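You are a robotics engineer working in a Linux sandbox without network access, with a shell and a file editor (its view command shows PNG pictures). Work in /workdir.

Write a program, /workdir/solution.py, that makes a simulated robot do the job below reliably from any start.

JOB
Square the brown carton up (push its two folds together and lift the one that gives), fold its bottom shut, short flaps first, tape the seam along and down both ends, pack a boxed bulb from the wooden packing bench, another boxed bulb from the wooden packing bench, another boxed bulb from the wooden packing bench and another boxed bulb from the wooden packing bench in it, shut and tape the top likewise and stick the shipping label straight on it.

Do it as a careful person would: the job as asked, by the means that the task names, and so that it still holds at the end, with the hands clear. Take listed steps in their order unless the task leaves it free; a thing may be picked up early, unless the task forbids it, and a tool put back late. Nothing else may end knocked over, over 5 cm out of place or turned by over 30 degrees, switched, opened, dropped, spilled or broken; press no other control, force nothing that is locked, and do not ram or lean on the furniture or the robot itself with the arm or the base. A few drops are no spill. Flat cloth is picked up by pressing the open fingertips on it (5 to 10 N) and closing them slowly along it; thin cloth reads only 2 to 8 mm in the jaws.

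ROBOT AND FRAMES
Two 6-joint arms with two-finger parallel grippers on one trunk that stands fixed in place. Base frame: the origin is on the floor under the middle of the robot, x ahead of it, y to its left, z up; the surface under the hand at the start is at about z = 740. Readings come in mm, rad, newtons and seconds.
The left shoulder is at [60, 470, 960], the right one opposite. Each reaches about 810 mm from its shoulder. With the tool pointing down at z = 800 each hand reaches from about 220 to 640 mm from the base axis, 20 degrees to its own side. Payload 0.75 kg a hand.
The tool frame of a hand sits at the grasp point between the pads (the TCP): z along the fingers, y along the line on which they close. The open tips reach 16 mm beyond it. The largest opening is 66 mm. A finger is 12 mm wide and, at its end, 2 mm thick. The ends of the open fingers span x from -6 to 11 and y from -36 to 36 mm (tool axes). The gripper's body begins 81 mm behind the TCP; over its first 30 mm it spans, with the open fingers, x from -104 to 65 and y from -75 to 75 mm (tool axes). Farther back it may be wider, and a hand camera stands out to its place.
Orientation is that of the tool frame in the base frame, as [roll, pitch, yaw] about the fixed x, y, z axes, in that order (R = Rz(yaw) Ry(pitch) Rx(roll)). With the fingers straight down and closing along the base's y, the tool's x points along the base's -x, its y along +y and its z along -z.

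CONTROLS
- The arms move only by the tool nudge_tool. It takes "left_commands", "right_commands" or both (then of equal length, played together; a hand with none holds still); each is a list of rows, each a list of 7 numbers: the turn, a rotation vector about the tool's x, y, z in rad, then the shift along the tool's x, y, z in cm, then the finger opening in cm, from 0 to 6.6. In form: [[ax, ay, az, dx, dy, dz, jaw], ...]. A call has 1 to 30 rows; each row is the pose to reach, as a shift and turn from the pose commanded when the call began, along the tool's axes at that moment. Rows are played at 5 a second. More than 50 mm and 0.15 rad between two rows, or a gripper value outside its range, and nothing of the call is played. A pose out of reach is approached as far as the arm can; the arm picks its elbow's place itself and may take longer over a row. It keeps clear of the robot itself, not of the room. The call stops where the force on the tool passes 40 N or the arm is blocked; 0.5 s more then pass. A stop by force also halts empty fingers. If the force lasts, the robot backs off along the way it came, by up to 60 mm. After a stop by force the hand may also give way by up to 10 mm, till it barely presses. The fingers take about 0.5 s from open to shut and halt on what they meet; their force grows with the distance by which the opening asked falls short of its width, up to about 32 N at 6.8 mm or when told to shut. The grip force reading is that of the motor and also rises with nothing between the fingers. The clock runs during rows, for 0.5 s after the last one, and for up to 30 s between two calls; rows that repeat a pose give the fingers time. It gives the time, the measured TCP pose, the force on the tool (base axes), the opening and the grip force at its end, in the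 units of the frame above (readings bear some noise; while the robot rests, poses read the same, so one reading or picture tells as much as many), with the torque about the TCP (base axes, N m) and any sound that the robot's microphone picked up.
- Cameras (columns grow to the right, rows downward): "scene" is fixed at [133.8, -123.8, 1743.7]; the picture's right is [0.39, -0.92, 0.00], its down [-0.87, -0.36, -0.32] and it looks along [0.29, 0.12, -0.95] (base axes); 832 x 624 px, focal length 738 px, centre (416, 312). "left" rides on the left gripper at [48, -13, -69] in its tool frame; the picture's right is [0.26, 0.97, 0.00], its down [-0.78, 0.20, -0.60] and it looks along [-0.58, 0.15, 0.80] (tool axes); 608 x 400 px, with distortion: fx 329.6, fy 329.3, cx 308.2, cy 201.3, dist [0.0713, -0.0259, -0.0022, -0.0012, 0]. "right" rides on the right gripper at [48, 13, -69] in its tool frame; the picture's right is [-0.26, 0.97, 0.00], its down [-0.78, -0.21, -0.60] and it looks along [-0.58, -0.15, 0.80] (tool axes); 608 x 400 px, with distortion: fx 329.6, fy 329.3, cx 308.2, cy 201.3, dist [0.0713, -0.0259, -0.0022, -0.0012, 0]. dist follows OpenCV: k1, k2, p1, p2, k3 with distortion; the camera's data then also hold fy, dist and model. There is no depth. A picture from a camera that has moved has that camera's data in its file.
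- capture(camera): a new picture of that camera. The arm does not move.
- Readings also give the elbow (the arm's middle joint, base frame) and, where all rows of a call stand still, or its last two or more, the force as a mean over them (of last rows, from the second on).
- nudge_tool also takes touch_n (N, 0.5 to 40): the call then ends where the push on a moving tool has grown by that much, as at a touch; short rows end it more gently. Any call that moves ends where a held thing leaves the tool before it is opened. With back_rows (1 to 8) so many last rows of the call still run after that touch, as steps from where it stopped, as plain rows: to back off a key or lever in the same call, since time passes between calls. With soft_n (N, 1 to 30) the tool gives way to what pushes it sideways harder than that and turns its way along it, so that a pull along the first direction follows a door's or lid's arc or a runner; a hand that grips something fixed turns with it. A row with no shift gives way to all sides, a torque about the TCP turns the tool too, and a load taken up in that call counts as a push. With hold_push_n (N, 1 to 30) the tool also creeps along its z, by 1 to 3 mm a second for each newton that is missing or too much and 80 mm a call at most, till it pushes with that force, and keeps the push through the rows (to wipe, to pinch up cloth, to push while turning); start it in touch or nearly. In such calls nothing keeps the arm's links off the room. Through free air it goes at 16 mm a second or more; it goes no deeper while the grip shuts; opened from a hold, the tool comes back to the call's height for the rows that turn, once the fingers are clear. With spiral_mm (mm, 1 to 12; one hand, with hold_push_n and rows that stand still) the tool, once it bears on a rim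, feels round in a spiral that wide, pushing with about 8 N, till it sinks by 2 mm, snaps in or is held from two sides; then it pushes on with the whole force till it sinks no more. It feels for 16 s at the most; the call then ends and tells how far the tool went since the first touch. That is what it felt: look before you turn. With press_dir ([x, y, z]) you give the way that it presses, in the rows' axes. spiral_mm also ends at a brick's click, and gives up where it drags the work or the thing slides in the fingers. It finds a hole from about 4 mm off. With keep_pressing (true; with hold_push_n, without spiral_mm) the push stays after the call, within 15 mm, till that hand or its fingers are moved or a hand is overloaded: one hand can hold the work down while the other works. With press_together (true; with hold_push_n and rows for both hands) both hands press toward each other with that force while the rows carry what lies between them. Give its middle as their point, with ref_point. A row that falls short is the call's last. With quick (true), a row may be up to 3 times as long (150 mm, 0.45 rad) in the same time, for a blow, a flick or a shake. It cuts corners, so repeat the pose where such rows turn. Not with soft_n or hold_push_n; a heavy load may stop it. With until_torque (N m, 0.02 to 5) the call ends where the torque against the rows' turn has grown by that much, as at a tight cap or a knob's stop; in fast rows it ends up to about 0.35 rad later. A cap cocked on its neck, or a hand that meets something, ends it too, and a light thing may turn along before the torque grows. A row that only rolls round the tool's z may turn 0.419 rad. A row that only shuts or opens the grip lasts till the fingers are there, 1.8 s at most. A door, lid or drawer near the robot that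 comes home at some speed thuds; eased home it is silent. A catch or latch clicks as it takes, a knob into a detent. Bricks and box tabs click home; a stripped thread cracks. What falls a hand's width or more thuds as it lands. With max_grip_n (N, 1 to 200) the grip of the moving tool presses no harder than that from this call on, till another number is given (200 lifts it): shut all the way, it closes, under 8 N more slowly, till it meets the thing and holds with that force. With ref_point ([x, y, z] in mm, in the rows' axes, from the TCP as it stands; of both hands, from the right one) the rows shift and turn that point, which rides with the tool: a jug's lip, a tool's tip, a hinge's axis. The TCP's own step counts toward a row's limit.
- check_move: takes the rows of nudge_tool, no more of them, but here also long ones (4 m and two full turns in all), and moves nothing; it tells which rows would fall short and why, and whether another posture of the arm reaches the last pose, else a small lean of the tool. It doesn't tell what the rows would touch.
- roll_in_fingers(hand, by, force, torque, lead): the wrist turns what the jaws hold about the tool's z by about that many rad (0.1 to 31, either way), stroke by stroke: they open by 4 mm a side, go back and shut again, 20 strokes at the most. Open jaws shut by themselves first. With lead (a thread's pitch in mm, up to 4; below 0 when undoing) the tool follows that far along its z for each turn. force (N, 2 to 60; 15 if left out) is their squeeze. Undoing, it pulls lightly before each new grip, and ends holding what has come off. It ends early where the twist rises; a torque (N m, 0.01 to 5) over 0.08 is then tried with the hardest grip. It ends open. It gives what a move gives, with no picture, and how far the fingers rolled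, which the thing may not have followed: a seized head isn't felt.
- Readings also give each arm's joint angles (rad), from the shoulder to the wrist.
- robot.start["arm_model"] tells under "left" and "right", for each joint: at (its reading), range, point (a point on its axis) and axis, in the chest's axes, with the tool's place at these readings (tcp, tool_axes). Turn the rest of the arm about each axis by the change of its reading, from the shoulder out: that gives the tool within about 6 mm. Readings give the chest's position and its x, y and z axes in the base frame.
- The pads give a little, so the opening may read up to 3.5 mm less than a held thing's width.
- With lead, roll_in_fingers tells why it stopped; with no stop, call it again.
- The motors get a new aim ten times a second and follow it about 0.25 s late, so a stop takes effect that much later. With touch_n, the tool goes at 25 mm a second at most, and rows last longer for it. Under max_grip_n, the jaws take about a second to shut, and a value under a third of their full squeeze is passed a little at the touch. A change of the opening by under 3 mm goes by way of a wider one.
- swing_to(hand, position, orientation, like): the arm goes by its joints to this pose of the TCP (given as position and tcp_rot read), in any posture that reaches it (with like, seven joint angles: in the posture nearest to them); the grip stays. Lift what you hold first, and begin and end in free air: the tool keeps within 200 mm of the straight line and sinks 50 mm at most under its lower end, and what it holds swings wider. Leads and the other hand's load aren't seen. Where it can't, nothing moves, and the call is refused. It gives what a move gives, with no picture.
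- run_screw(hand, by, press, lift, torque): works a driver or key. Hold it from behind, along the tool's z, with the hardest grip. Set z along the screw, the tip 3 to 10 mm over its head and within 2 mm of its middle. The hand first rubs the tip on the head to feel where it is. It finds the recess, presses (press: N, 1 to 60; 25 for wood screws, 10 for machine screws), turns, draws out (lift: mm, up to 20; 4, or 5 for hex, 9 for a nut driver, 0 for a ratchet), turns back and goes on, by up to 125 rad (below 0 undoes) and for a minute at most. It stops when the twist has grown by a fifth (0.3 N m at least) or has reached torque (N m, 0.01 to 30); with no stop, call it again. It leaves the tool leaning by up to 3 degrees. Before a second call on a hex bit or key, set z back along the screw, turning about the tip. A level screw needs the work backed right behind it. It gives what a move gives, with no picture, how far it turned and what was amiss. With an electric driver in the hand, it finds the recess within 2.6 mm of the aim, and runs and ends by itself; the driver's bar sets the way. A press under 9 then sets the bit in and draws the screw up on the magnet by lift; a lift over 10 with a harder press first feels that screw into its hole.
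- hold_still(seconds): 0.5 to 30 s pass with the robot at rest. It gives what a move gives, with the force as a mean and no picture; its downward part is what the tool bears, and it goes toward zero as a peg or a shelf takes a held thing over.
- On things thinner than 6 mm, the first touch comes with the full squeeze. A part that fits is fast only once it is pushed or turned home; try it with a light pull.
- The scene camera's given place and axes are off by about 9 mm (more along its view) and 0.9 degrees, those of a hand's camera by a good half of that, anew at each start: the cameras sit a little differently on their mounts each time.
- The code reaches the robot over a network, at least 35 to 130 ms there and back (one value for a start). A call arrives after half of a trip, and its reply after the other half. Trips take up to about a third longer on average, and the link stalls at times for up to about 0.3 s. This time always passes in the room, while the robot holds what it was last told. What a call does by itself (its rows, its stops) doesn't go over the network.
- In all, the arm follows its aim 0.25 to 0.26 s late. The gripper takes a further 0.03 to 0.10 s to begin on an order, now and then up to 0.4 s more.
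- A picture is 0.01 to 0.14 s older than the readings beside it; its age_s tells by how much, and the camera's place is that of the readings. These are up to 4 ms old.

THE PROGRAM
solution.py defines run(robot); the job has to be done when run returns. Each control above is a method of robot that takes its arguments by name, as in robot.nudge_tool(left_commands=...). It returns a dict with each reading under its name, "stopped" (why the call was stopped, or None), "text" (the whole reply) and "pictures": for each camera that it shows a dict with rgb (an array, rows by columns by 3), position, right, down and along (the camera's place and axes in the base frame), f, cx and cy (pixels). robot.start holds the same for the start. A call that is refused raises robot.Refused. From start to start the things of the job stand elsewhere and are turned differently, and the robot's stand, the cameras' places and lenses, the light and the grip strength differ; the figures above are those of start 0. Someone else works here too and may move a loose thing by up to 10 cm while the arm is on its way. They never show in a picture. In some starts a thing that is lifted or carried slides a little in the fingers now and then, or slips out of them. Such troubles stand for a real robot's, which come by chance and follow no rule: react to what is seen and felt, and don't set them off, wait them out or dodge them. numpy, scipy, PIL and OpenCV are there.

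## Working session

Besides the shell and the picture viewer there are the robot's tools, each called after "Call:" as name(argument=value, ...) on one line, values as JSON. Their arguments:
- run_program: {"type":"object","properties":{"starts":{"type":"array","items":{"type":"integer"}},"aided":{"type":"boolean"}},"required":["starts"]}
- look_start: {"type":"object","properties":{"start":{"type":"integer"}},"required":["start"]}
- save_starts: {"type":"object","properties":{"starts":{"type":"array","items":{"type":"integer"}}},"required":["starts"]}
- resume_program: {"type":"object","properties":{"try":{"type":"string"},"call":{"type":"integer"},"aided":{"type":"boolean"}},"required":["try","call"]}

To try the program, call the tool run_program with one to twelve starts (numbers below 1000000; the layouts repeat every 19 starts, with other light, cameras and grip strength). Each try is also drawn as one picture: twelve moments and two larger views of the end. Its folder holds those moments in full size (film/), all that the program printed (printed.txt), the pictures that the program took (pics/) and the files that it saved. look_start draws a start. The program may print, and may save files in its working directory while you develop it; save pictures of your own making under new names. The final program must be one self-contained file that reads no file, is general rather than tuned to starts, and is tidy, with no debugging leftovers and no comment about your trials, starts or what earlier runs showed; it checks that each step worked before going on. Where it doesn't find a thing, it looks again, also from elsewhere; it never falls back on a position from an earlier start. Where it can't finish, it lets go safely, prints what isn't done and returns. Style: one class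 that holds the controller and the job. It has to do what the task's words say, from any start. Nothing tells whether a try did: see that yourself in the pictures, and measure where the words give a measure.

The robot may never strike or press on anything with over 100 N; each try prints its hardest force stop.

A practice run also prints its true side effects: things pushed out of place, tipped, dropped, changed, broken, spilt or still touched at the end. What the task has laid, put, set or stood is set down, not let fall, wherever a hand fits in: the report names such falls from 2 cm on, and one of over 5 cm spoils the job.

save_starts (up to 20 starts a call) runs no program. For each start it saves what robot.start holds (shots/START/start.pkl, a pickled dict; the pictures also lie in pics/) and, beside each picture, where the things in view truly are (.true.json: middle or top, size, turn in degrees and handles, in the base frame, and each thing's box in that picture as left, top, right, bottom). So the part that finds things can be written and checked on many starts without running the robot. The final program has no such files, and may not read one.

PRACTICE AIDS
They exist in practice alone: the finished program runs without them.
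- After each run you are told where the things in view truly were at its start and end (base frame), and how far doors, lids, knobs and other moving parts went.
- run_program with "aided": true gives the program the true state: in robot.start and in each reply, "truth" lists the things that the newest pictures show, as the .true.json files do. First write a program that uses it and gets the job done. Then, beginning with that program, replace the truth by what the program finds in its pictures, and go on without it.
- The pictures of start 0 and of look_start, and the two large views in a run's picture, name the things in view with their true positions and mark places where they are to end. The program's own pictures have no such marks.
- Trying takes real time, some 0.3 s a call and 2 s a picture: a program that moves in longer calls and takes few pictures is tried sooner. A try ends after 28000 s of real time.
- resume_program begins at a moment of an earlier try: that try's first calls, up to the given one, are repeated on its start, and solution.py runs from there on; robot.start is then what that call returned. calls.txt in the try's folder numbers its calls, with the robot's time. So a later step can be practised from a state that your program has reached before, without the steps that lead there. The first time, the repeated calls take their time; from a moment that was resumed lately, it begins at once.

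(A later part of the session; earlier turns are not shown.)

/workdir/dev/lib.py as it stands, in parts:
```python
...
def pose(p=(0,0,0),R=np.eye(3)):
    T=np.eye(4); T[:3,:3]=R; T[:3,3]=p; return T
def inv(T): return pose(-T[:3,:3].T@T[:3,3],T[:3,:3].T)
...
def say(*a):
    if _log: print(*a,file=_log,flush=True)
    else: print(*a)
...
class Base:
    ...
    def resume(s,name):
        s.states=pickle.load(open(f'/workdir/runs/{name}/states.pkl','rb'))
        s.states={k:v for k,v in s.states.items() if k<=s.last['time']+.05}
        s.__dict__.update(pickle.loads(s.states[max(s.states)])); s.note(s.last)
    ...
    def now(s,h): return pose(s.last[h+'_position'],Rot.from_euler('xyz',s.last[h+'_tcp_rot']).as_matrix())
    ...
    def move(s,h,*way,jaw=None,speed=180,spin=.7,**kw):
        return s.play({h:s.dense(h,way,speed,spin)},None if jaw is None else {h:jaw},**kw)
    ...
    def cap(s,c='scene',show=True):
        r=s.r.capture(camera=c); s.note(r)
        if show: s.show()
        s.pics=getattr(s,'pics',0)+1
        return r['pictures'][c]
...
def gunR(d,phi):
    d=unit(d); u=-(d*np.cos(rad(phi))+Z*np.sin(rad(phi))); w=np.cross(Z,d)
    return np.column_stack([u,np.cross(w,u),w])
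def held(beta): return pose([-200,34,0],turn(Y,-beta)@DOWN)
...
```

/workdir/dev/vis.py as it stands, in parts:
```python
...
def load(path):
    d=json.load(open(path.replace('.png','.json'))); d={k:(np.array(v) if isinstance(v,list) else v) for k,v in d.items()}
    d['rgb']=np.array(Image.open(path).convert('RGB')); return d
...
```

View /tmp/m.png

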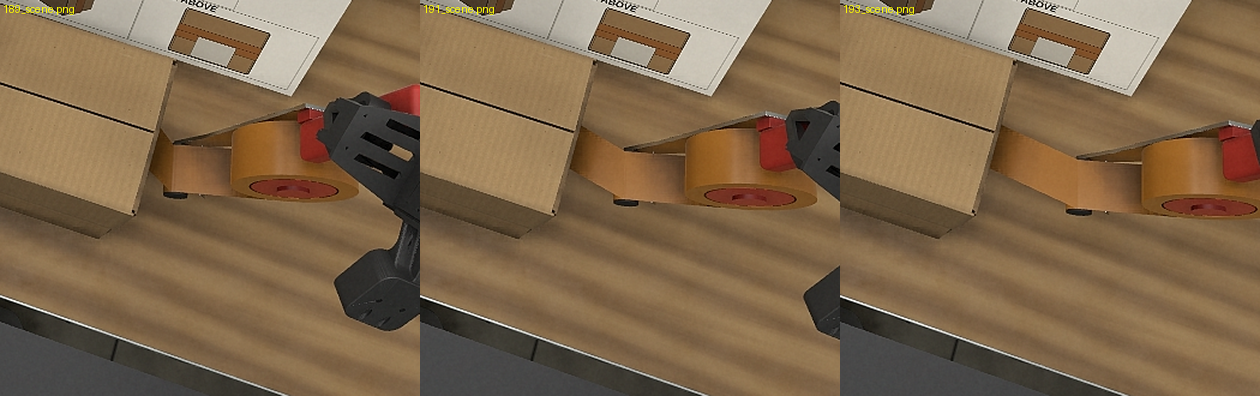

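```bash
cd /workdir/dev; cat lib.py; cat b.sh; ls; ls ../runs | tail -5
```

```text
import numpy as np, cv2, time, pickle, os
from scipy.spatial.transform import Rotation as Rot
np.set_printoptions(precision=2,suppress=True,linewidth=200)
HANDS=('left','right')
X,Y,Z=np.eye(3)
rad=np.radians
def unit(v):
    v=np.asarray(v,float); return v/np.linalg.norm(v)
def turn(axis,deg): return Rot.from_rotvec(unit(axis)*rad(deg)).as_matrix()
def pose(p=(0,0,0),R=np.eye(3)):
    T=np.eye(4); T[:3,:3]=R; T[:3,3]=p; return T
def inv(T): return pose(-T[:3,:3].T@T[:3,3],T[:3,:3].T)
def at(T,p): return np.asarray(p,float)@T[:3,:3].T+T[:3,3]
def aim(z,x):
    z=unit(z); x=np.asarray(x,float); x=unit(x-z*(x@z))
    return np.column_stack([x,np.cross(z,x),z])
def rotvec(R): return Rot.from_matrix(R).as_rotvec()
def blend(A,B,t):
    return pose(A[:3,3]+(B[:3,3]-A[:3,3])*t, A[:3,:3]@Rot.from_rotvec(rotvec(A[:3,:3].T@B[:3,:3])*t).as_matrix())
DOWN=aim(-Z,-X)
LO=np.array([-3.054,-1.815,.035,-3.054,-1.832,-3.054]); HI=np.array([3.054,1.221,3.106,3.054,2.199,3.054])
def ik(h,T):
    s=-1 if h=='left' else 1
    w=T[:3,3]-199.7*T[:3,2]-np.array([60,-470*s,960.])
    a=np.arctan2(w[1],w[0]); r=np.hypot(w[0],w[1]); d=np.linalg.norm(w)
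    L1=np.hypot(59.55,300); b=np.arctan2(59.55,300)
    c=(d*d-L1*L1-300**2)/(2*L1*300)
    if abs(c)>1: return []
    e=np.arccos(c)
    q1=np.arctan2(r,w[2])-np.arctan2(300*np.sin(e),L1+300*np.cos(e))-b; q2=e+b
    M=(turn(Z,np.degrees(a))@turn(Y,np.degrees(q1+q2))).T@T[:3,:3]
    out=[]
    for f in (1,-1):
        q4=f*np.arccos(np.clip(M[2,2],-1,1)); q3=np.arctan2(f*M[1,2],f*M[0,2]); q5=np.arctan2(f*M[2,1],-f*M[2,0])
        q=np.array([s*a,q1,q2,s*q3,q4,s*q5])
        if (q>LO).all() and (q<HI).all(): out.append(q)
    return out
_log=open('log.txt','w') if os.getcwd().find('/dev')<0 and os.getcwd()!='/workdir' else None
def say(*a):
    if _log: print(*a,file=_log,flush=True)
    else: print(*a)
class Abort(Exception): pass
def run(robot):
    try: go(robot)
    except Abort: print('ABORT')
class Base:
    def __init__(s,robot):
        s.r=robot; s.last=robot.start; s.truth={}; s.rec=[]
        s.cmd={h:s.now(h) for h in HANDS}
        s.jaw={h:(66. if s.last[h+'_opening']>63 else 0.) for h in HANDS}
        s.note(s.last)
    def keep(s):
        s.states=getattr(s,'states',{})
        s.states[round(s.last['time'],1)]=pickle.dumps({k:v for k,v in s.__dict__.items() if k not in('r','last','rec','states','shown','tr')})
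        pickle.dump(s.rec,open('rec.pkl','wb')); pickle.dump(s.states,open('states.pkl','wb'))
    def resume(s,name):
        s.states=pickle.load(open(f'/workdir/runs/{name}/states.pkl','rb'))
        s.states={k:v for k,v in s.states.items() if k<=s.last['time']+.05}
        s.__dict__.update(pickle.loads(s.states[max(s.states)])); s.note(s.last)
    def note(s,r):
        s.tr=r.get('truth',[])
        for t in s.tr:
            if t['name']!='boxed bulb': s.truth[t['name'].replace('brown carton ','')]=t
    def now(s,h): return pose(s.last[h+'_position'],Rot.from_euler('xyz',s.last[h+'_tcp_rot']).as_matrix())
    def dense(s,h,way,speed,spin):
        out=[]; A=s.cmd[h]
        for B in way:
            n=int(np.ceil(max(np.linalg.norm(B[:3,3]-A[:3,3])/(speed*.2),np.linalg.norm(rotvec(A[:3,:3].T@B[:3,:3]))/(spin*.2),1e-6)))
            out+=[blend(A,B,k/n) for k in range(1,n+1)]; A=B
        return out
    def play(s,tracks,jaw=None,**kw):
        s.jaw.update(jaw or {})
        n=max(len(t) for t in tracks.values())
        tracks={h:list(t)+[t[-1]]*(n-len(t)) for h,t in tracks.items()}
        for i in range(0,n,30):
            args={}
            for h,t in tracks.items():
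                I=inv(s.cmd[h]); rows=[]
                for T in t[i:i+30]:
                    D=I@T; rows.append([float(v) for v in (*rotvec(D[:3,:3]),*(D[:3,3]/10),s.jaw[h]/10)])
                args[h+'_commands']=rows
            s.last=s.r.nudge_tool(**args,**kw); s.note(s.last)
            for h,t in tracks.items(): s.cmd[h]=s.now(h) if s.last['stopped'] or h+' hand out of reach' in s.last['text'] else t[min(i+29,n-1)]
            far='hand out of reach' in s.last['text']
            s.log(tracks); s.rec.append(({h:s.cmd[h].copy() for h in HANDS},{k:v for k,v in s.last.items() if k!='pictures'})); s.keep()
            if far or (s.last['stopped'] and 'touch_n' not in kw and not getattr(s,'lax',0)): raise Abort
            if s.last['stopped']: return False
        return True
    def log(s,tracks):
        L=s.last
        for h in tracks:
            N=s.now(h); C=s.cmd[h]
            say(f"t{L['time']:.1f} {h[0]} p{N[:3,3].round(0)} e{(N[:3,3]-C[:3,3]).round(0)} F{np.array(L[h+'_ft_force']).round(0)} j{L[h+'_opening']}".replace('. ',' ').replace('.]',']').replace('  ',' ').replace('  ',' ').replace('[ ','['))
        s.show()
        if L['stopped']: say('   STOP',L['stopped'][:80])
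        for l in L['text'].split('\n'):
            if l!=L["stopped"] and not l.startswith(('left_','right_','time','chest','left joints allow','right joints allow','stops so far')): say('   >>',l[:200])
    def move(s,h,*way,jaw=None,speed=180,spin=.7,**kw):
        return s.play({h:s.dense(h,way,speed,spin)},None if jaw is None else {h:jaw},**kw)
    def both(s,l,r,jaw=None,speed=180,spin=.7,**kw):
        return s.play({'left':s.dense('left',l,speed,spin),'right':s.dense('right',r,speed,spin)},jaw,**kw)
    def q(s,h): return joints(s.last,h)
    def swing(s,h,T,jaw=None,sign=1,speed=250,spin=.7):
        qs=[q for q in ik(h,T) if q[4]*sign>0]; q1=qs[0]
        q0=min(ik(h,s.cmd[h]),key=lambda q:np.abs(q-s.q(h)).sum())
        way=[fk(h,q0+(q1-q0)*t)[0] for t in np.linspace(0,1,200)[1:]]
        cost=np.cumsum([max(np.linalg.norm(A[:3,3]-B[:3,3])/speed,np.linalg.norm(rotvec(A[:3,:3].T@B[:3,:3]))/spin,np.abs(q1-q0).max()/200/1.0)/.19 for A,B in zip([s.cmd[h]]+way,way)])
        n=int(np.ceil(cost[-1])); idx=np.minimum(np.searchsorted(cost,np.arange(1,n+1)*cost[-1]/n),len(way)-1)
        return s.play({h:[way[i] for i in idx]},None if jaw is None else {h:jaw})
    def grip(s,h,jaw,**kw): return s.play({h:[s.cmd[h]]*3},{h:jaw},**kw)
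    def cap(s,c='scene',show=True):
        r=s.r.capture(camera=c); s.note(r)
        if show: s.show()
        s.pics=getattr(s,'pics',0)+1
        return r['pictures'][c]
    def show(s):
        o=[]
        for t in s.tr:
            n=t['name'].replace('brown carton ','')
            if 'now' in t: o.append(f"{''.join(w[0] for w in n.split())}={t['now']:.0f}")
            elif n in('brown carton','red tape gun','shipping label'): o.append(f"{n.split()[-1]}{[int(v) for v in t['centre']]} y{t['yaw']:.0f} t{t['tilt']}")
            
        key=lambda x:x.split('=')[0].split('[')[0]; s.shown=getattr(s,'shown',{}); o=[x.replace('=-0','=0') for x in sorted(o)]
        new=[x for x in o if s.shown.get(key(x))!=x and key(x) not in('rw','bw')]; s.shown.update({key(x):x for x in o})
        if new: say('   T:',' '.join(new))

def tip(p,R): return pose(np.array(p,float)-16*R[:,2],R)
def sh(T,d): 
    T=T.copy(); T[:3,3]+=d; return T
def fk(h,q):
    s=-1 if h=='left' else 1
    T=pose([60,-470*s,960.]); P=[]; A=[]
    for qi,ax,off in zip(q,(s*Z,Y,Y,s*Z,Y,s*Z),([0,0,0],[59.55,0,300],[0,0,200],[0,0,100],[0,0,104.7],[0,0,95])):
        P.append(T[:3,3]); A.append(T[:3,:3]@ax)
        T=T@pose(R=Rot.from_rotvec(ax*qi).as_matrix())@pose(off)
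    J=np.array([np.r_[np.cross(a,T[:3,3]-p)/1000,a] for p,a in zip(P,A)]).T
    return T,J
KP=np.array([68.,265,200,36,65,12])
def joints(r,h): return np.delete(np.array(r[h+'_joint angles']),2)
def deflect(h,q,F,M=(0,0,0)):
    T,J=fk(h,q); d=J@(J.T@np.r_[F,M]/KP)
    return d[:3]*1000,d[3:]
def lean(T,d):
    return pose(T[:3,3]+d[0],Rot.from_rotvec(d[1]).as_matrix()@T[:3,:3])

def qof(s,h,T):
    qs=ik(h,T)
    return min(qs,key=lambda q:np.abs(q-s.q(h)).sum()) if qs else s.q(h)
def push(s,h,T,F): return lean(T,deflect(h,qof(s,h,T),np.array(F,float)))
def tipof(T): return T[:3,3]+16*T[:3,2]
def best(h,Ts,margin=.15):
    for T in Ts:
        if any(q[4]>.25 and (q>LO+margin).all() and (q<HI-margin).all() and q[2]>.5 for q in ik(h,T)): return T
SG={'left':1,'right':-1}
def side(sg,psi,roll):
    z=np.array([0,-sg*np.sin(rad(psi)),-np.cos(rad(psi))]); return turn(Y,roll)@aim(z,np.array([0,-sg,1.]))
def two(s,frames,speed=120,spin=.5,jaw=None,**kw):
    rows={h:[] for h in HANDS}; prev=s.cmd
    for f in frames:
        n=int(np.ceil(max(max(np.linalg.norm(f[h][:3,3]-prev[h][:3,3])/(speed*.2),np.linalg.norm(rotvec(f[h][:3,:3].T@prev[h][:3,:3]))/(spin*.2),1e-6) for h in HANDS)))
        for h in HANDS: rows[h]+=[blend(prev[h],f[h],k/n) for k in range(1,n+1)]
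        prev=f
    return s.play(rows,None if jaw is None else dict.fromkeys(HANDS,jaw),**kw)
def hold2(s,jaw,n=3,**kw): return s.play({h:[s.cmd[h]]*n for h in HANDS},dict.fromkeys(HANDS,jaw),**kw)
def box(s):
    l,r=(np.array(s.truth[n+' wall']['centre']) for n in HANDS); d=l-r
    return (l+r)/2,np.degrees(np.arctan2(d[1],d[0]))-90
def boxT(s):
    t=s.truth; l,r=(np.array(t[n+' wall']['centre']) for n in HANDS)
    a=np.array(t['left wall']['axis']); y=unit(l-r); x=-unit(a); y=unit(y-x*(x@y))
    return pose((l+r)/2,np.column_stack([x,y,np.cross(x,y)]))
BIAS={'left':np.array([0,7,7.]),'right':np.array([0,0,-1.])}
def rows(s,frames,**kw):
    # frames: list of ({hand:T},jaw); one row each
    args={}
    for h in frames[0][0]:
        I=inv(s.cmd[h]); args[h+'_commands']=[[float(v) for v in (*rotvec((I@f[h])[:3,:3]),*((I@f[h])[:3,3]/10),j/10)] for f,j in frames]
        s.cmd[h]=frames[-1][0][h]; s.jaw[h]=frames[-1][1]
    s.last=s.r.nudge_tool(**args,**kw); s.note(s.last); s.log(frames[0][0]); s.keep()
    if s.last['stopped']: raise Abort
def shut(s):
    def look():
        s.cap(); c,yaw=box(s); say('==',c,yaw); return pose(c+[4,0,52],turn(Z,yaw))
    def f(h,x,y,z,rho=0,psi=25,F=0,e=-1,j=66,Fx=0):
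        sg=SG[h]; zt=np.array([0,-sg*np.cos(rad(psi)),-np.sin(rad(psi))]); Q=turn(zt,e*sg*rho)
        return push(s,h,sh(B@tip(np.array([x,sg*y,z])+j/2*Q@(e*X),Q@aim(zt,Z)),BIAS[h]),[Fx,0,-F])
    both=lambda *a,**k:{h:f(h,*a,**k) for h in HANDS}
    for e in (-1,1):
        B=look()
        if e<0:
            arc=lambda a,r:both(-42,120-r*np.sin(rad(a))+4*np.cos(rad(a)),r*np.cos(rad(a))+3*np.sin(rad(a)),F=np.interp(a,[60,110],[0,4]))
            two(s,[both(-42,175,80),both(-42,145,55)],jaw=66)
            two(s,[arc(a,np.interp(a,[30,110],[62,38])) for a in range(0,111,10)],speed=60)
        else:
            two(s,[both(42,170,60,e=e),both(42,82,30,e=e),both(42,82,-8,e=e,F=4)],jaw=66,speed=80)
        tw=lambda r,j=66,F=4:both((42-r/5)*e,82,-2-8*(1-np.sin(rad(r))),r,F=F,j=j,e=e)
        two(s,[tw(r) for r in (25,50)])
        rows(s,[(tw(r,j),j) for r,j in zip(np.linspace(54,92,10),np.repeat((61,56,51,46,41),2))],max_grip_n=12)
        rows(s,[(tw(92,j),j) for j in np.repeat((36,31,26,21),2)])
        s.r.hold_still(seconds=5)
        rows(s,[(tw(92,j),j) for j in np.repeat((30,42,54,66),2)],max_grip_n=200)
        two(s,[both(22*e,86,24,92,e=e),both(22*e,175,36,92,e=e),both(22*e,180,60,0,e=e)],speed=100)
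    B=look()
    def arc(h,a):
        e=-SG[h]; r=np.interp(a,[30,90],[62,50]); F=np.interp(a,[30,60,80,90],[0,5,6,10])
        return f(h,e*(82-r*np.sin(rad(a))+3*np.cos(rad(a))),4,4+r*np.cos(rad(a))+2*np.sin(rad(a)),psi=45,e=e,F=F*np.sin(rad(a)),Fx=-e*F*np.cos(rad(a)))
    two(s,[{h:f(h,-SG[h]*75,y,110,psi=45,e=-SG[h]) for h in HANDS} for y in (150,4)]+[{h:arc(h,10) for h in HANDS}])
    two(s,[{h:arc(h,a) for h in HANDS} for a in range(20,91,10)],speed=50); s.r.hold_still(seconds=5)
    s.move('left',arc('left',60),f('left',-50,10,85,psi=45),f('left',-50,70,90,psi=45),speed=100)
    B=look()
    s.move('left',f('left',-38,70,80,psi=45,e=1),speed=100)
    s.move('left',f('left',-38,70,40,psi=45,e=1),f('left',-33,70,6,psi=45,F=12,e=1),speed=40)
    s.move('right',f('right',40,10,50,psi=45,e=1),f('right',0,200,80,psi=45)); look()
def gunR(d,phi):
    d=unit(d); u=-(d*np.cos(rad(phi))+Z*np.sin(rad(phi))); w=np.cross(Z,d)
    return np.column_stack([u,np.cross(w,u),w])
def held(beta): return pose([-200,34,0],turn(Y,-beta)@DOWN)
def gun_frame(t):
    R=turn(Z,t['yaw']); return pose(np.array(t['centre'])+R@[142,-51,0],R)
#!/bin/bash
cd /workdir/dev; cat "$@" > ../solution.py; python3 -m py_compile ../solution.py
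b.sh
e1.py
e2.py
e3.py
e4.py
e5.py
e6.py
e7.py
e8.py
e9.py
fitkp.py
kin.py
layouts.py
lib.py
mont.py
vis.py
035_start10
036_start10
037_start10
038_start10
039_start10
```

```bash
cd /workdir/dev; cat e9.py; echo ------; cat e8.py; echo -----; cat e7.py; echo ----; cat ../runs/038*/log.txt
```

```text
def go(robot):
    s=Base(robot); s.resume('038_start10'); s.lax=1
    T=s.now('right'); s.move('right',T,speed=40)
    for k in (1,2,3):
        s.move('right',sh(T,[0,-30*k,10*k]),speed=30); s.cap()
------
def go(robot):
    s=Base(robot); s.resume('028_start10')
    shut(s)
-----
def go(robot):
    s=Base(robot); s.resume('020_start10'); s.cap()
    c0,yaw0=box(s); say(c0,yaw0)
    def hands(c,yaw,roll,gap=0,F=0):
        B=pose(c,turn(Z,yaw)@turn(Y,roll))
        return {h:push(s,h,B@tip([0,sg*(122+gap),25],aim(-sg*Y,-X)),B[:3,1]*-sg*F) for h,sg in SG.items()}
    for h in HANDS:
        T=sh(hands(c0,yaw0,0,50)[h],[0,0,80]); say(ik(h,T),s.q(h))
        s.swing(h,T,jaw=66)
    two(s,[hands(c0,yaw0,0,25)]); two(s,[hands(c0,yaw0,0,0,8)],speed=30); s.cap()
    c1=np.array([385,-10,876.])
    way=[]
    for r in range(0,91,10):
        t=r/90; c=c0+(c1-c0)*t; c[2]=740+136*np.sin(rad(r))+83*np.cos(rad(r))+50
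        c[0]=min(c[0],541-136*np.cos(rad(r))-83*np.sin(rad(r)))
        way.append(hands(c,yaw0*(1-t),r,0,8))
    for w in way:
        two(s,[w]); s.cap(); I=inv(boxT(s)); say('      in box',[at(I,tipof(s.now(h))).round(0) for h in HANDS],[round(float(np.degrees(np.arcsin((I@s.now(h))[2,0])))) for h in HANDS])
    assert s.truth['brown carton']['tilt']>75
    two(s,[hands(c1+[0,0,-4],0,90,0,8)],speed=30); s.cap()
    two(s,[hands(c1,0,90,30)],speed=40); s.cap()
    two(s,[{h:sh(s.cmd[h],[0,SG[h]*30,170]) for h in HANDS}])
    s.cap()
    say('== short flaps')
    c,yaw=box(s); say(c,yaw); B=pose(c+[0,0,52],turn(Z,yaw))
    def fl(h,a,r=None):
        sg=SG[h]; tilt=np.interp(a,[0,70,120],[35,25,10]); r=np.interp(a,[60,110],[66,52])
        P=[15,sg*(120-r*np.sin(rad(a))+4*np.cos(rad(a))),r*np.cos(rad(a))+3*np.sin(rad(a))]
        return B@tip(P,turn(Y,-15)@turn(X,-sg*tilt)@DOWN)
    two(s,[{h:sh(fl(h,-25),[0,SG[h]*20,30]) for h in HANDS}]); two(s,[{h:fl(h,-25) for h in HANDS}],jaw=0)
    for rng in (range(-10,41,10),range(50,111,10)):
        two(s,[{h:fl(h,a) for h in HANDS} for a in rng],speed=50)
    robot.hold_still(seconds=25)
    two(s,[{h:fl(h,a) for h in HANDS} for a in (90,70,50,30)],speed=50)
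    two(s,[{h:sh(s.cmd[h],[-30,SG[h]*100,60]) for h in HANDS}])
    s.cap()
    say('== long flaps')
    c,yaw=box(s); say(c,yaw); B=pose(c+[0,0,56],turn(Z,yaw))
    def lf(h,a):
        sg=SG[h]; r=np.interp(a,[40,90],[66,58])
        P=[-sg*(80-r*np.sin(rad(a))+5*np.cos(rad(a))),sg*14,r*np.cos(rad(a))+3*np.sin(rad(a))]
        return B@tip(P,side(sg,45,-15))
    two(s,[{h:sh(lf(h,-25),[0,0,60]) for h in HANDS},{h:lf(h,-25) for h in HANDS}])
    for rng in ((-10,0,10),(20,30),(40,50),(60,70,80),(90,100)):
        two(s,[{h:lf(h,a) for h in HANDS} for a in rng],speed=40); s.cap()
----
t241.4 r p[368 -466 888] e[0 4 -1] F[0 0 1] j49.6
   T: bbf=89 carton[307, -9, 876] y-89 t90 fbf=90 ftf=-2 gun[424, -448, 769] y5 t0 label[575, 215, 815] y-90 t0 lbf=90 ltf=1 lw=90 rbf=90
t244.3 r p[368 -466 768] e[1 4 -1] F[0 -0 0] j49.6
t245.7 r p[369 -466 768] e[1 4 -2] F[1 -1 6] j21.8
   T: gun[424, -445, 769] y3 t0
t248.4 r p[360 -467 875] e[-8 3 -14] F[1 1 -6] j21.8
   T: gun[412, -444, 843] y6 t32
t250.1 r p[363 -472 1052] e[-5 -2 -16] F[-0 -0 -6] j21.8
   T: gun[397, -448, 995] y10 t61
t257.0 r p[389 -347 1056] e[-0 -4 -10] F[3 0 -3] j21.8
   T: gun[375, -327, 989] y102 t79
t258.0 r p[388 -340 1057] e[-1 -5 -10] F[3 2 -3] j21.8
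   T: gun[378, -326, 988] y102 t85
   T: gun[378, -325, 989] y102 t85
   T: btf=2
{'name': 'red tape gun', 'centre': [378.0, -325.0, 989.0], 'size': [307.0, 125.0, 58.0], 'yaw': 102.0, 'tilt': 85, 'foot_top_z': [821.0, 1156.0], 'handles': [[387.0, -351.0, 1080.0]]} [[  -0.02   -0.01   -1.    383.4 ]
 [   0.43   -0.9    -0.   -223.44]
 [  -0.9    -0.43    0.03  891.25]
 [   0.      0.      0.      1.  ]]
t260.0 r p[383 -291 1048] e[-6 -5 -9] F[-2 -0 -5] j21.8
   T: gun[373, -277, 979] y103 t85
t263.4 r p[389 -254 1047] e[0 0 0] F[-0 -0 -3] j21.8
   T: bbf=88 carton[308, -9, 876] y-89 t90 fbf=89 gun[381, -246, 977] y103 t86
   STOP stopped in row 14 (right hand): the force on the tool changed by as much as was 
-145.7111098933937
   T: gun[380, -246, 976] y103 t86
t264.9 r p[389 -255 1047] e[-0 -6 -10] F[-2 -2 -6] j21.8
   T: bbf=87 btf=3 fbf=88 gun[380, -246, 976] y103 t85
t267.3 r p[391 -254 1087] e[2 -5 -15] F[1 -3 -6] j21.8
   T: fbf=87 gun[381, -245, 1016] y105 t85
   T: gun[381, -245, 1017] y105 t85
t270.9 r p[399 -216 1093] e[10 -24 -8] F[-1 -10 -6] j25.5
   T: bbf=86 carton[309, -9, 876] y-90 t90 fbf=86 gun[393, -222, 1020] y114 t88
   >> heard: rip
   T: carton[309, -8, 876] y-90 t90
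   T: gun[393, -221, 1020] y115 t88
t273.6 r p[405 -169 1096] e[16 -28 -6] F[-2 -13 -5] j35.4
   T: bbf=85 carton[309, -1, 876] y-91 t90 gun[398, -191, 1021] y171 t84
   T: carton[309, 0, 876] y-91 t90 lbf=89 rbf=89
```

```bash
cd /workdir; ls runs/039*/pics runs/038*/pics; cat runs/038*/solution.py | tail -32; cat dev/mont.py; python3 -c "
import json
for t in json.load(open('shots/10/pics/000_scene.true.json')): print(t)
"
```

```text
runs/038_start10/pics:
161_scene.json
161_scene.png
170_scene.json
170_scene.png
171_left.json
171_left.png
174_scene.json
174_scene.png
175_left.json
175_left.png
177_scene.json
177_scene.png
179_scene.json
179_scene.png
180_left.json
180_left.png
182_scene.json
182_scene.png
183_left.json
183_left.png
185_scene.json
185_scene.png
186_left.json
186_left.png

runs/039_start10/pics:
186_left.json
186_left.png
189_scene.json
189_scene.png
191_scene.json
191_scene.png
193_scene.json
193_scene.png
    two(s,[{h:f(h,-SG[h]*75,y,110,psi=45,e=-SG[h]) for h in HANDS} for y in (150,4)]+[{h:arc(h,10) for h in HANDS}])
    two(s,[{h:arc(h,a) for h in HANDS} for a in range(20,91,10)],speed=50); s.r.hold_still(seconds=5)
    s.move('left',arc('left',60),f('left',-50,10,85,psi=45),f('left',-50,70,90,psi=45),speed=100)
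    B=look()
    s.move('left',f('left',-38,70,80,psi=45,e=1),speed=100)
    s.move('left',f('left',-38,70,40,psi=45,e=1),f('left',-33,70,6,psi=45,F=12,e=1),speed=40)
    s.move('right',f('right',40,10,50,psi=45,e=1),f('right',0,200,80,psi=45)); look()
def gunR(d,phi):
    d=unit(d); u=-(d*np.cos(rad(phi))+Z*np.sin(rad(phi))); w=np.cross(Z,d)
    return np.column_stack([u,np.cross(w,u),w])
def held(beta): return pose([-200,34,0],turn(Y,-beta)@DOWN)
def gun_frame(t):
    R=turn(Z,t['yaw']); return pose(np.array(t['centre'])+R@[142,-51,0],R)
def go(robot):
    s=Base(robot); s.resume('037_start10')
    G=gun_frame({'yaw':5,'centre':[424,-448,769]}); s.G0=G
    s.swing('right',G@held(0)@pose([0,0,-120]),jaw=50)
    s.move('right',G@held(0),speed=60)
    s.grip('right',0)
    s.move('right',sh(G@held(0),[0,0,120]),speed=60)
    s.move('right',sh(G@held(0),[0,0,300]))
    H=held(63)
    W=lambda y,z,phi,x=389: pose([x,y,z],gunR(Y,phi))@H
    s.swing('right',W(-220,900,115),spin=.5)
    s.cap(); s.cap('left'); say(s.truth['red tape gun'], (s.now('right')@inv(H)).round(2))
    s.move('right',W(-170,890,115),speed=60)
    s.move('right',W(-110,890,115),speed=20,touch_n=5)
    y=(s.now('right')@inv(H))[1,3]; say(y); s.cap(); s.cap('left')
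    s.move('right',W(y+12,890,115),speed=20); s.cap()
    s.move('right',W(y+12,935,115),speed=30); s.cap(); s.cap('left')
    s.move('right',W(y+15,945,115),W(y+25,938,115),W(y+70,935,115),speed=30); s.cap(); s.cap('left')
    s.move('right',W(y+120,935,115),speed=30); s.cap(); s.cap('left')
import sys
from PIL import Image, ImageDraw
# usage: mont.py out cols scale files...
out,cols,sc=sys.argv[1],int(sys.argv[2]),float(sys.argv[3])
fs=sys.argv[4:]
ims=[]
for f in fs:
    rot=False; crop=None
    if '@' in f:
        f,c=f.split('@'); crop=tuple(int(x) for x in c.split(','))
    im=Image.open(f).convert('RGB')
    if crop: im=im.crop(crop)
    if f.endswith(('_left.png','_right.png')): im=im.rotate(180)
    im=im.resize((int(im.width*sc),int(im.height*sc)),Image.LANCZOS)
    ImageDraw.Draw(im).text((3,3),f.split('/')[-1],fill=(255,255,0))
    ims.append(im)
w=max(i.width for i in ims); h=max(i.height for i in ims)
rows=(len(ims)+cols-1)//cols
W=Image.new('RGB',(w*cols,h*rows))
for j,im in enumerate(ims): W.paste(im,((j%cols)*w,(j//cols)*h))
W.save(out)
time_s
things
```

View /workdir/start0/pics/000_scene.png

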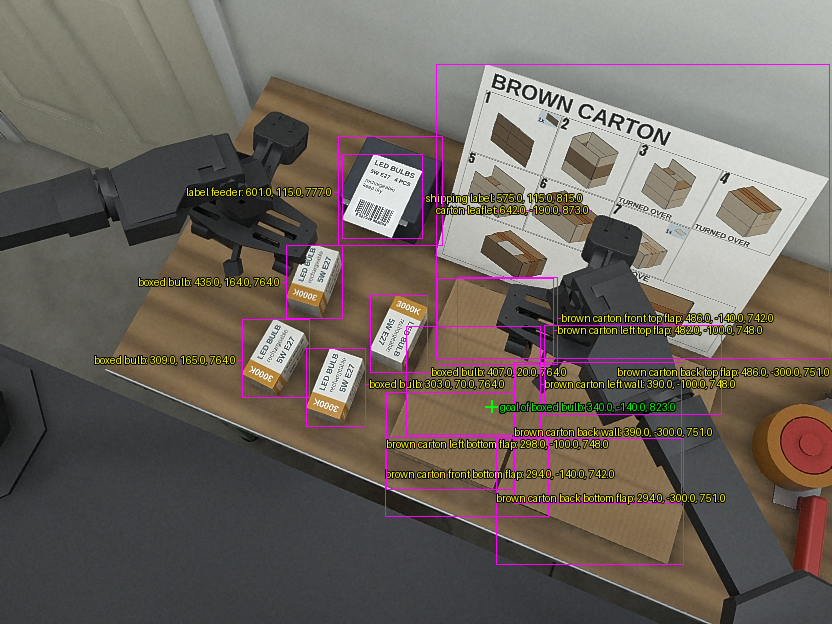

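```bash
cd /workdir; ls runs; ls /tmp/*.png dev/*.png 2>/dev/null; ls runs/00[1-6]*/pics | head -80
```

```text
002_start16
003_start0
004_start10
005_start0
006_start10
007_start10
008_start10
009_start10
010_start10
011_start10
012_start10
013_start10
014_start10
015_start10
016_start10
017_start10
018_start10
019_start10
020_start10
021_start10
022_start10
023_start10
024_start10
025_start10
026_start10
027_start10
028_start10
029_start10
030_start10
031_start10
032_start10
033_start10
034_start10
035_start10
036_start10
037_start10
038_start10
039_start10
/tmp/a.png
/tmp/b.png
/tmp/m.png
/tmp/m0.png
/tmp/m1.png
/tmp/m2.png
/tmp/m3.png
runs/002_start16/pics:
000_left.json
000_left.png
000_right.json
000_right.png
000_scene.json
000_scene.png

runs/003_start0/pics:
000_left.json
000_left.png
000_right.json
000_right.png
000_scene.json
000_scene.png
003_right.json
003_right.png
006_right.json
006_right.png
008_right.json
008_right.png
010_right.json
010_right.png
012_scene.json
012_scene.png
014_right.json
014_right.png
017_right.json
017_right.png
022_right.json
022_right.png
025_left.json
025_left.png
027_left.json
027_left.png
028_scene.json
028_scene.png

runs/004_start10/pics:
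000_left.json
000_left.png
000_right.json
000_right.png
000_scene.json
000_scene.png
002_scene.json
002_scene.png
004_left.json
004_left.png
005_right.json
005_right.png
010_left.json
010_left.png
011_right.json
011_right.png
013_scene.json
013_scene.png
015_scene.json
015_scene.png
017_scene.json
017_scene.png
019_scene.json
019_scene.png
021_scene.json
021_scene.png
023_scene.json
023_scene.png
026_scene.json
026_scene.png

runs/005_start0/pics:
000_left.json
000_left.png
000_right.json
000_right.png
000_scene.json
000_scene.png
006_scene.json
006_scene.png
009_scene.json
```

```bash
cd /workdir; python3 dev/mont.py /tmp/m.png 3 0.9 runs/003_start0/pics/0{03,06,08,10,14,17,22}_right.png runs/003_start0/pics/02{5,7}_left.png; python3 dev/mont.py /tmp/m1.png 1 3 runs/003_start0/pics/012_scene.png@430,60,832,370
```

```text
(no output)
```

View /tmp/m.png

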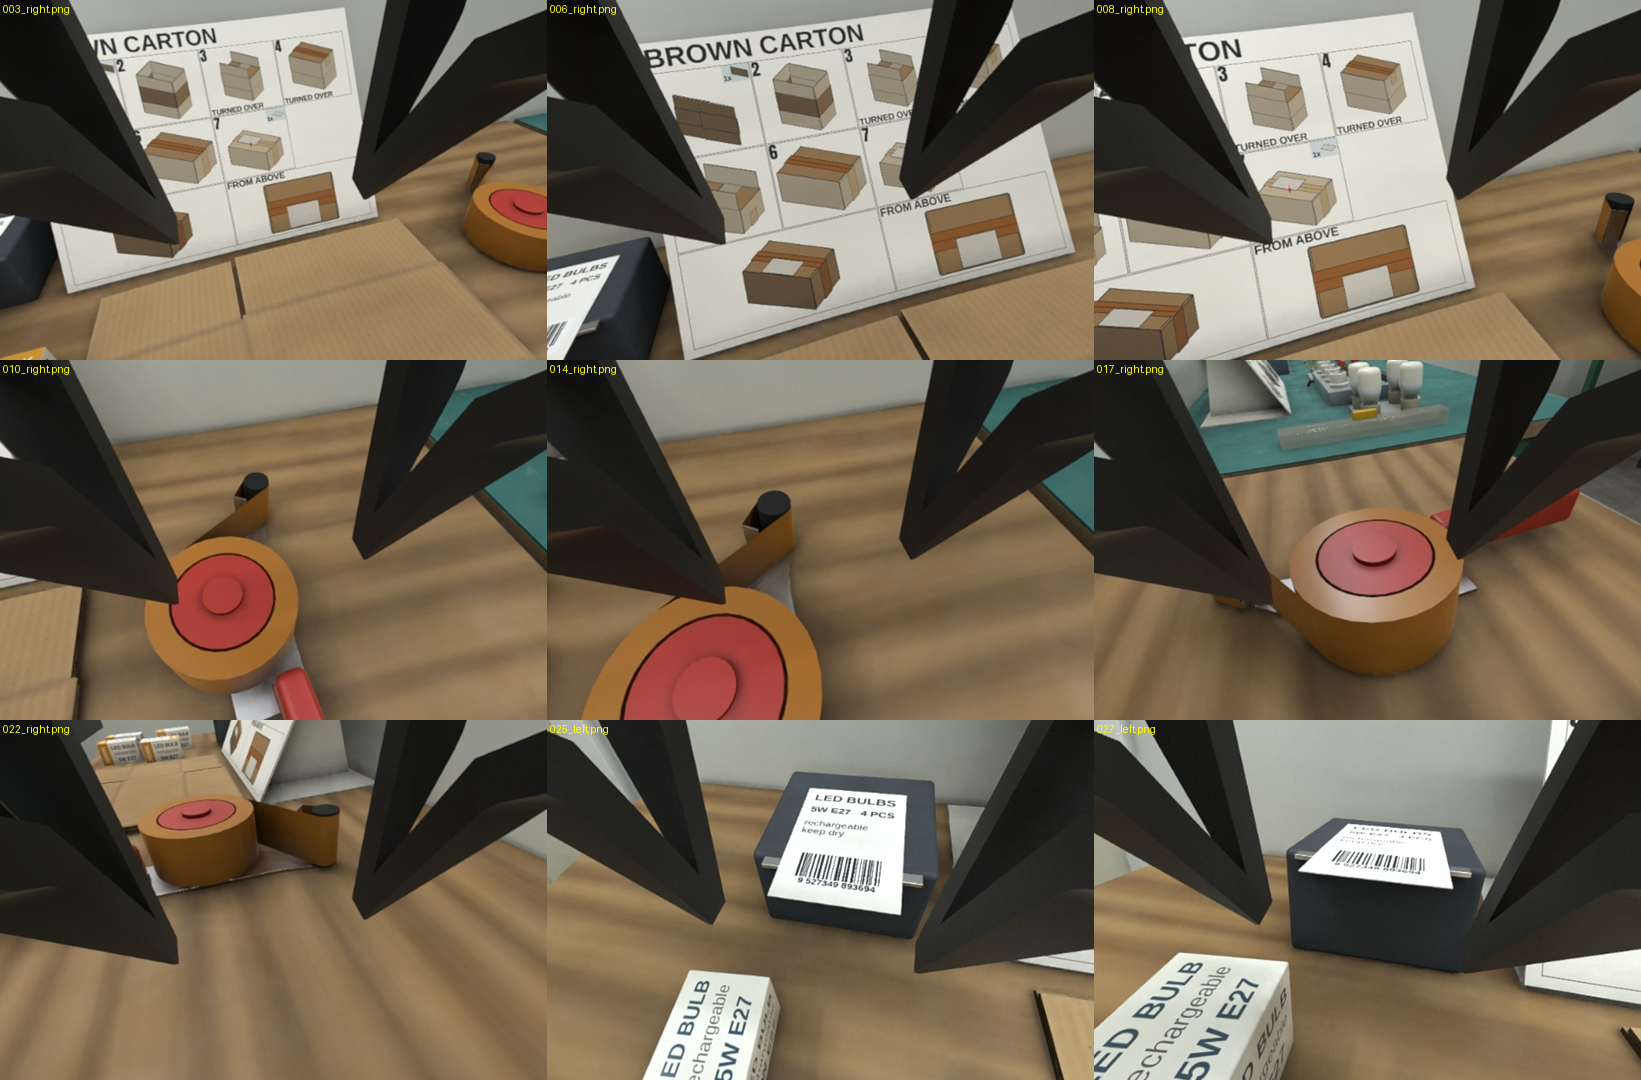

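View /tmp/m1.png

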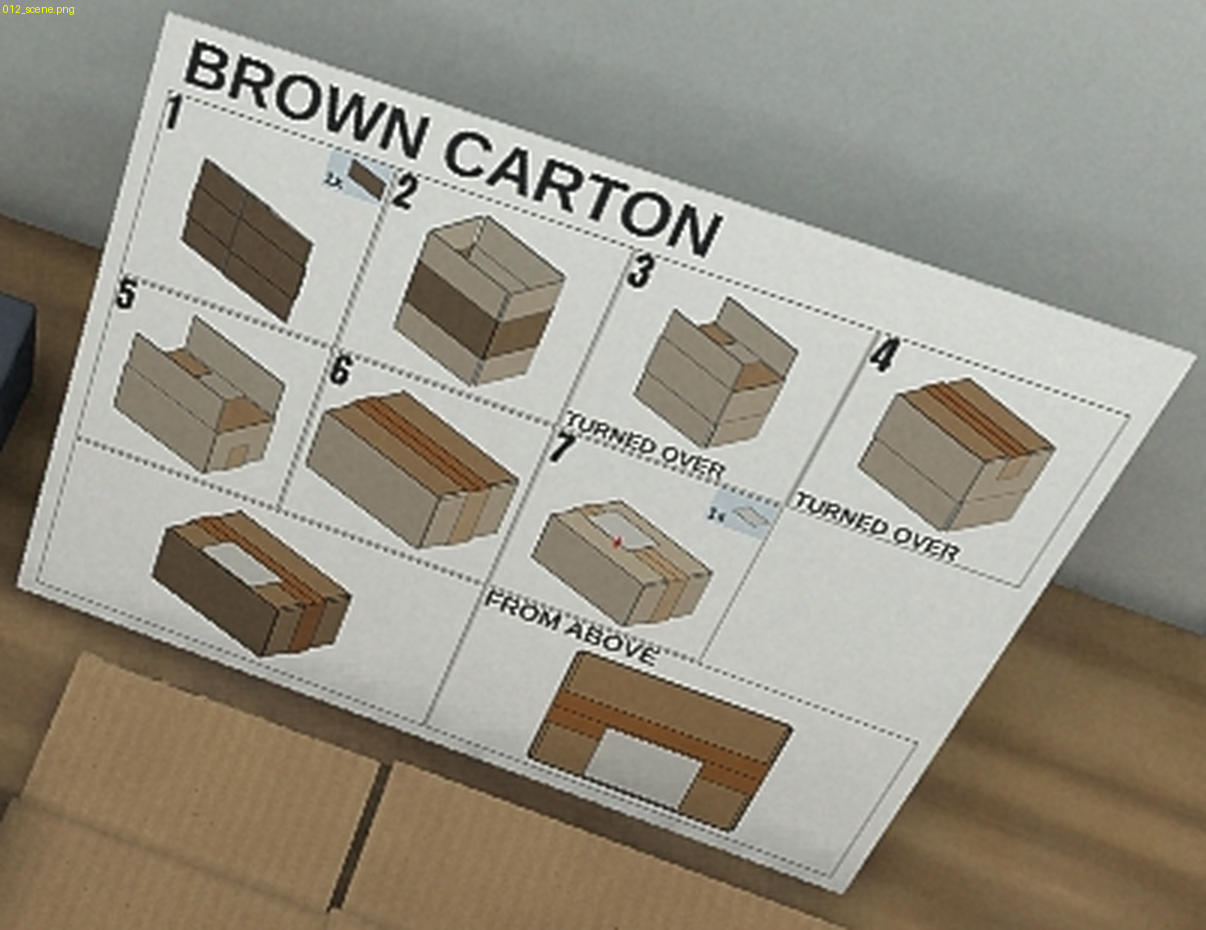

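```bash
cd /workdir; cat runs/039*/log.txt; cat > dev/e10.py <<'E'
def go(robot):
    s=Base(robot); s.resume('038_start10'); s.lax=1
    H=held(63)
    W=lambda y,z,phi,x=389: pose([x,y,z],gunR(Y,phi))@H
    for y in (-146,-140,-134,-128,-122):
        s.move('right',W(-170,900,115),speed=60)
        s.move('right',W(y,900,115),speed=25); say('AT',y,(s.now('right')@inv(H))[:3,3]); s.cap()
        s.move('right',W(-190,900,115),speed=40); rip='rip' in s.last['text']; s.cap()
        if rip: break
    s.move('right',W(-190,975,115),speed=40); s.cap()
    s.move('right',W(-135,975,115),speed=40); s.cap()
    s.move('right',W(-100,975,115),speed=40); s.cap()
    s.move('right',W(-100,945,115),speed=20); s.cap()
    s.move('right',W(-40,945,115),speed=30); s.cap(); s.cap('left')
E
dev/b.sh lib.py e10.py
```

```text
t272.6 r p[400 -216 1093] e[0 -1 -1] F[1 -1 -2] j25.2
   T: bbf=85 carton[309, -8, 876] y-90 t90 fbf=86 ftf=-2 gun[393, -222, 1019] y114 t88 label[575, 215, 815] y-90 t0 lbf=90 lw=90 rbf=90
t274.5 r p[402 -244 1097] e[2 1 -7] F[3 3 -3] j23.8
   T: fbf=85 gun[393, -245, 1022] y108 t88 lbf=89 rbf=89
t276.5 r p[402 -273 1107] e[2 2 -7] F[2 2 -4] j23.8
   T: gun[394, -274, 1032] y107 t88
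   T: gun[393, -274, 1032] y107 t88
t278.7 r p[401 -304 1117] e[1 1 -6] F[2 1 -3] j23.5
   T: bbf=84 gun[393, -304, 1043] y107 t88
   T: gun[393, -304, 1043] y108 t88
```

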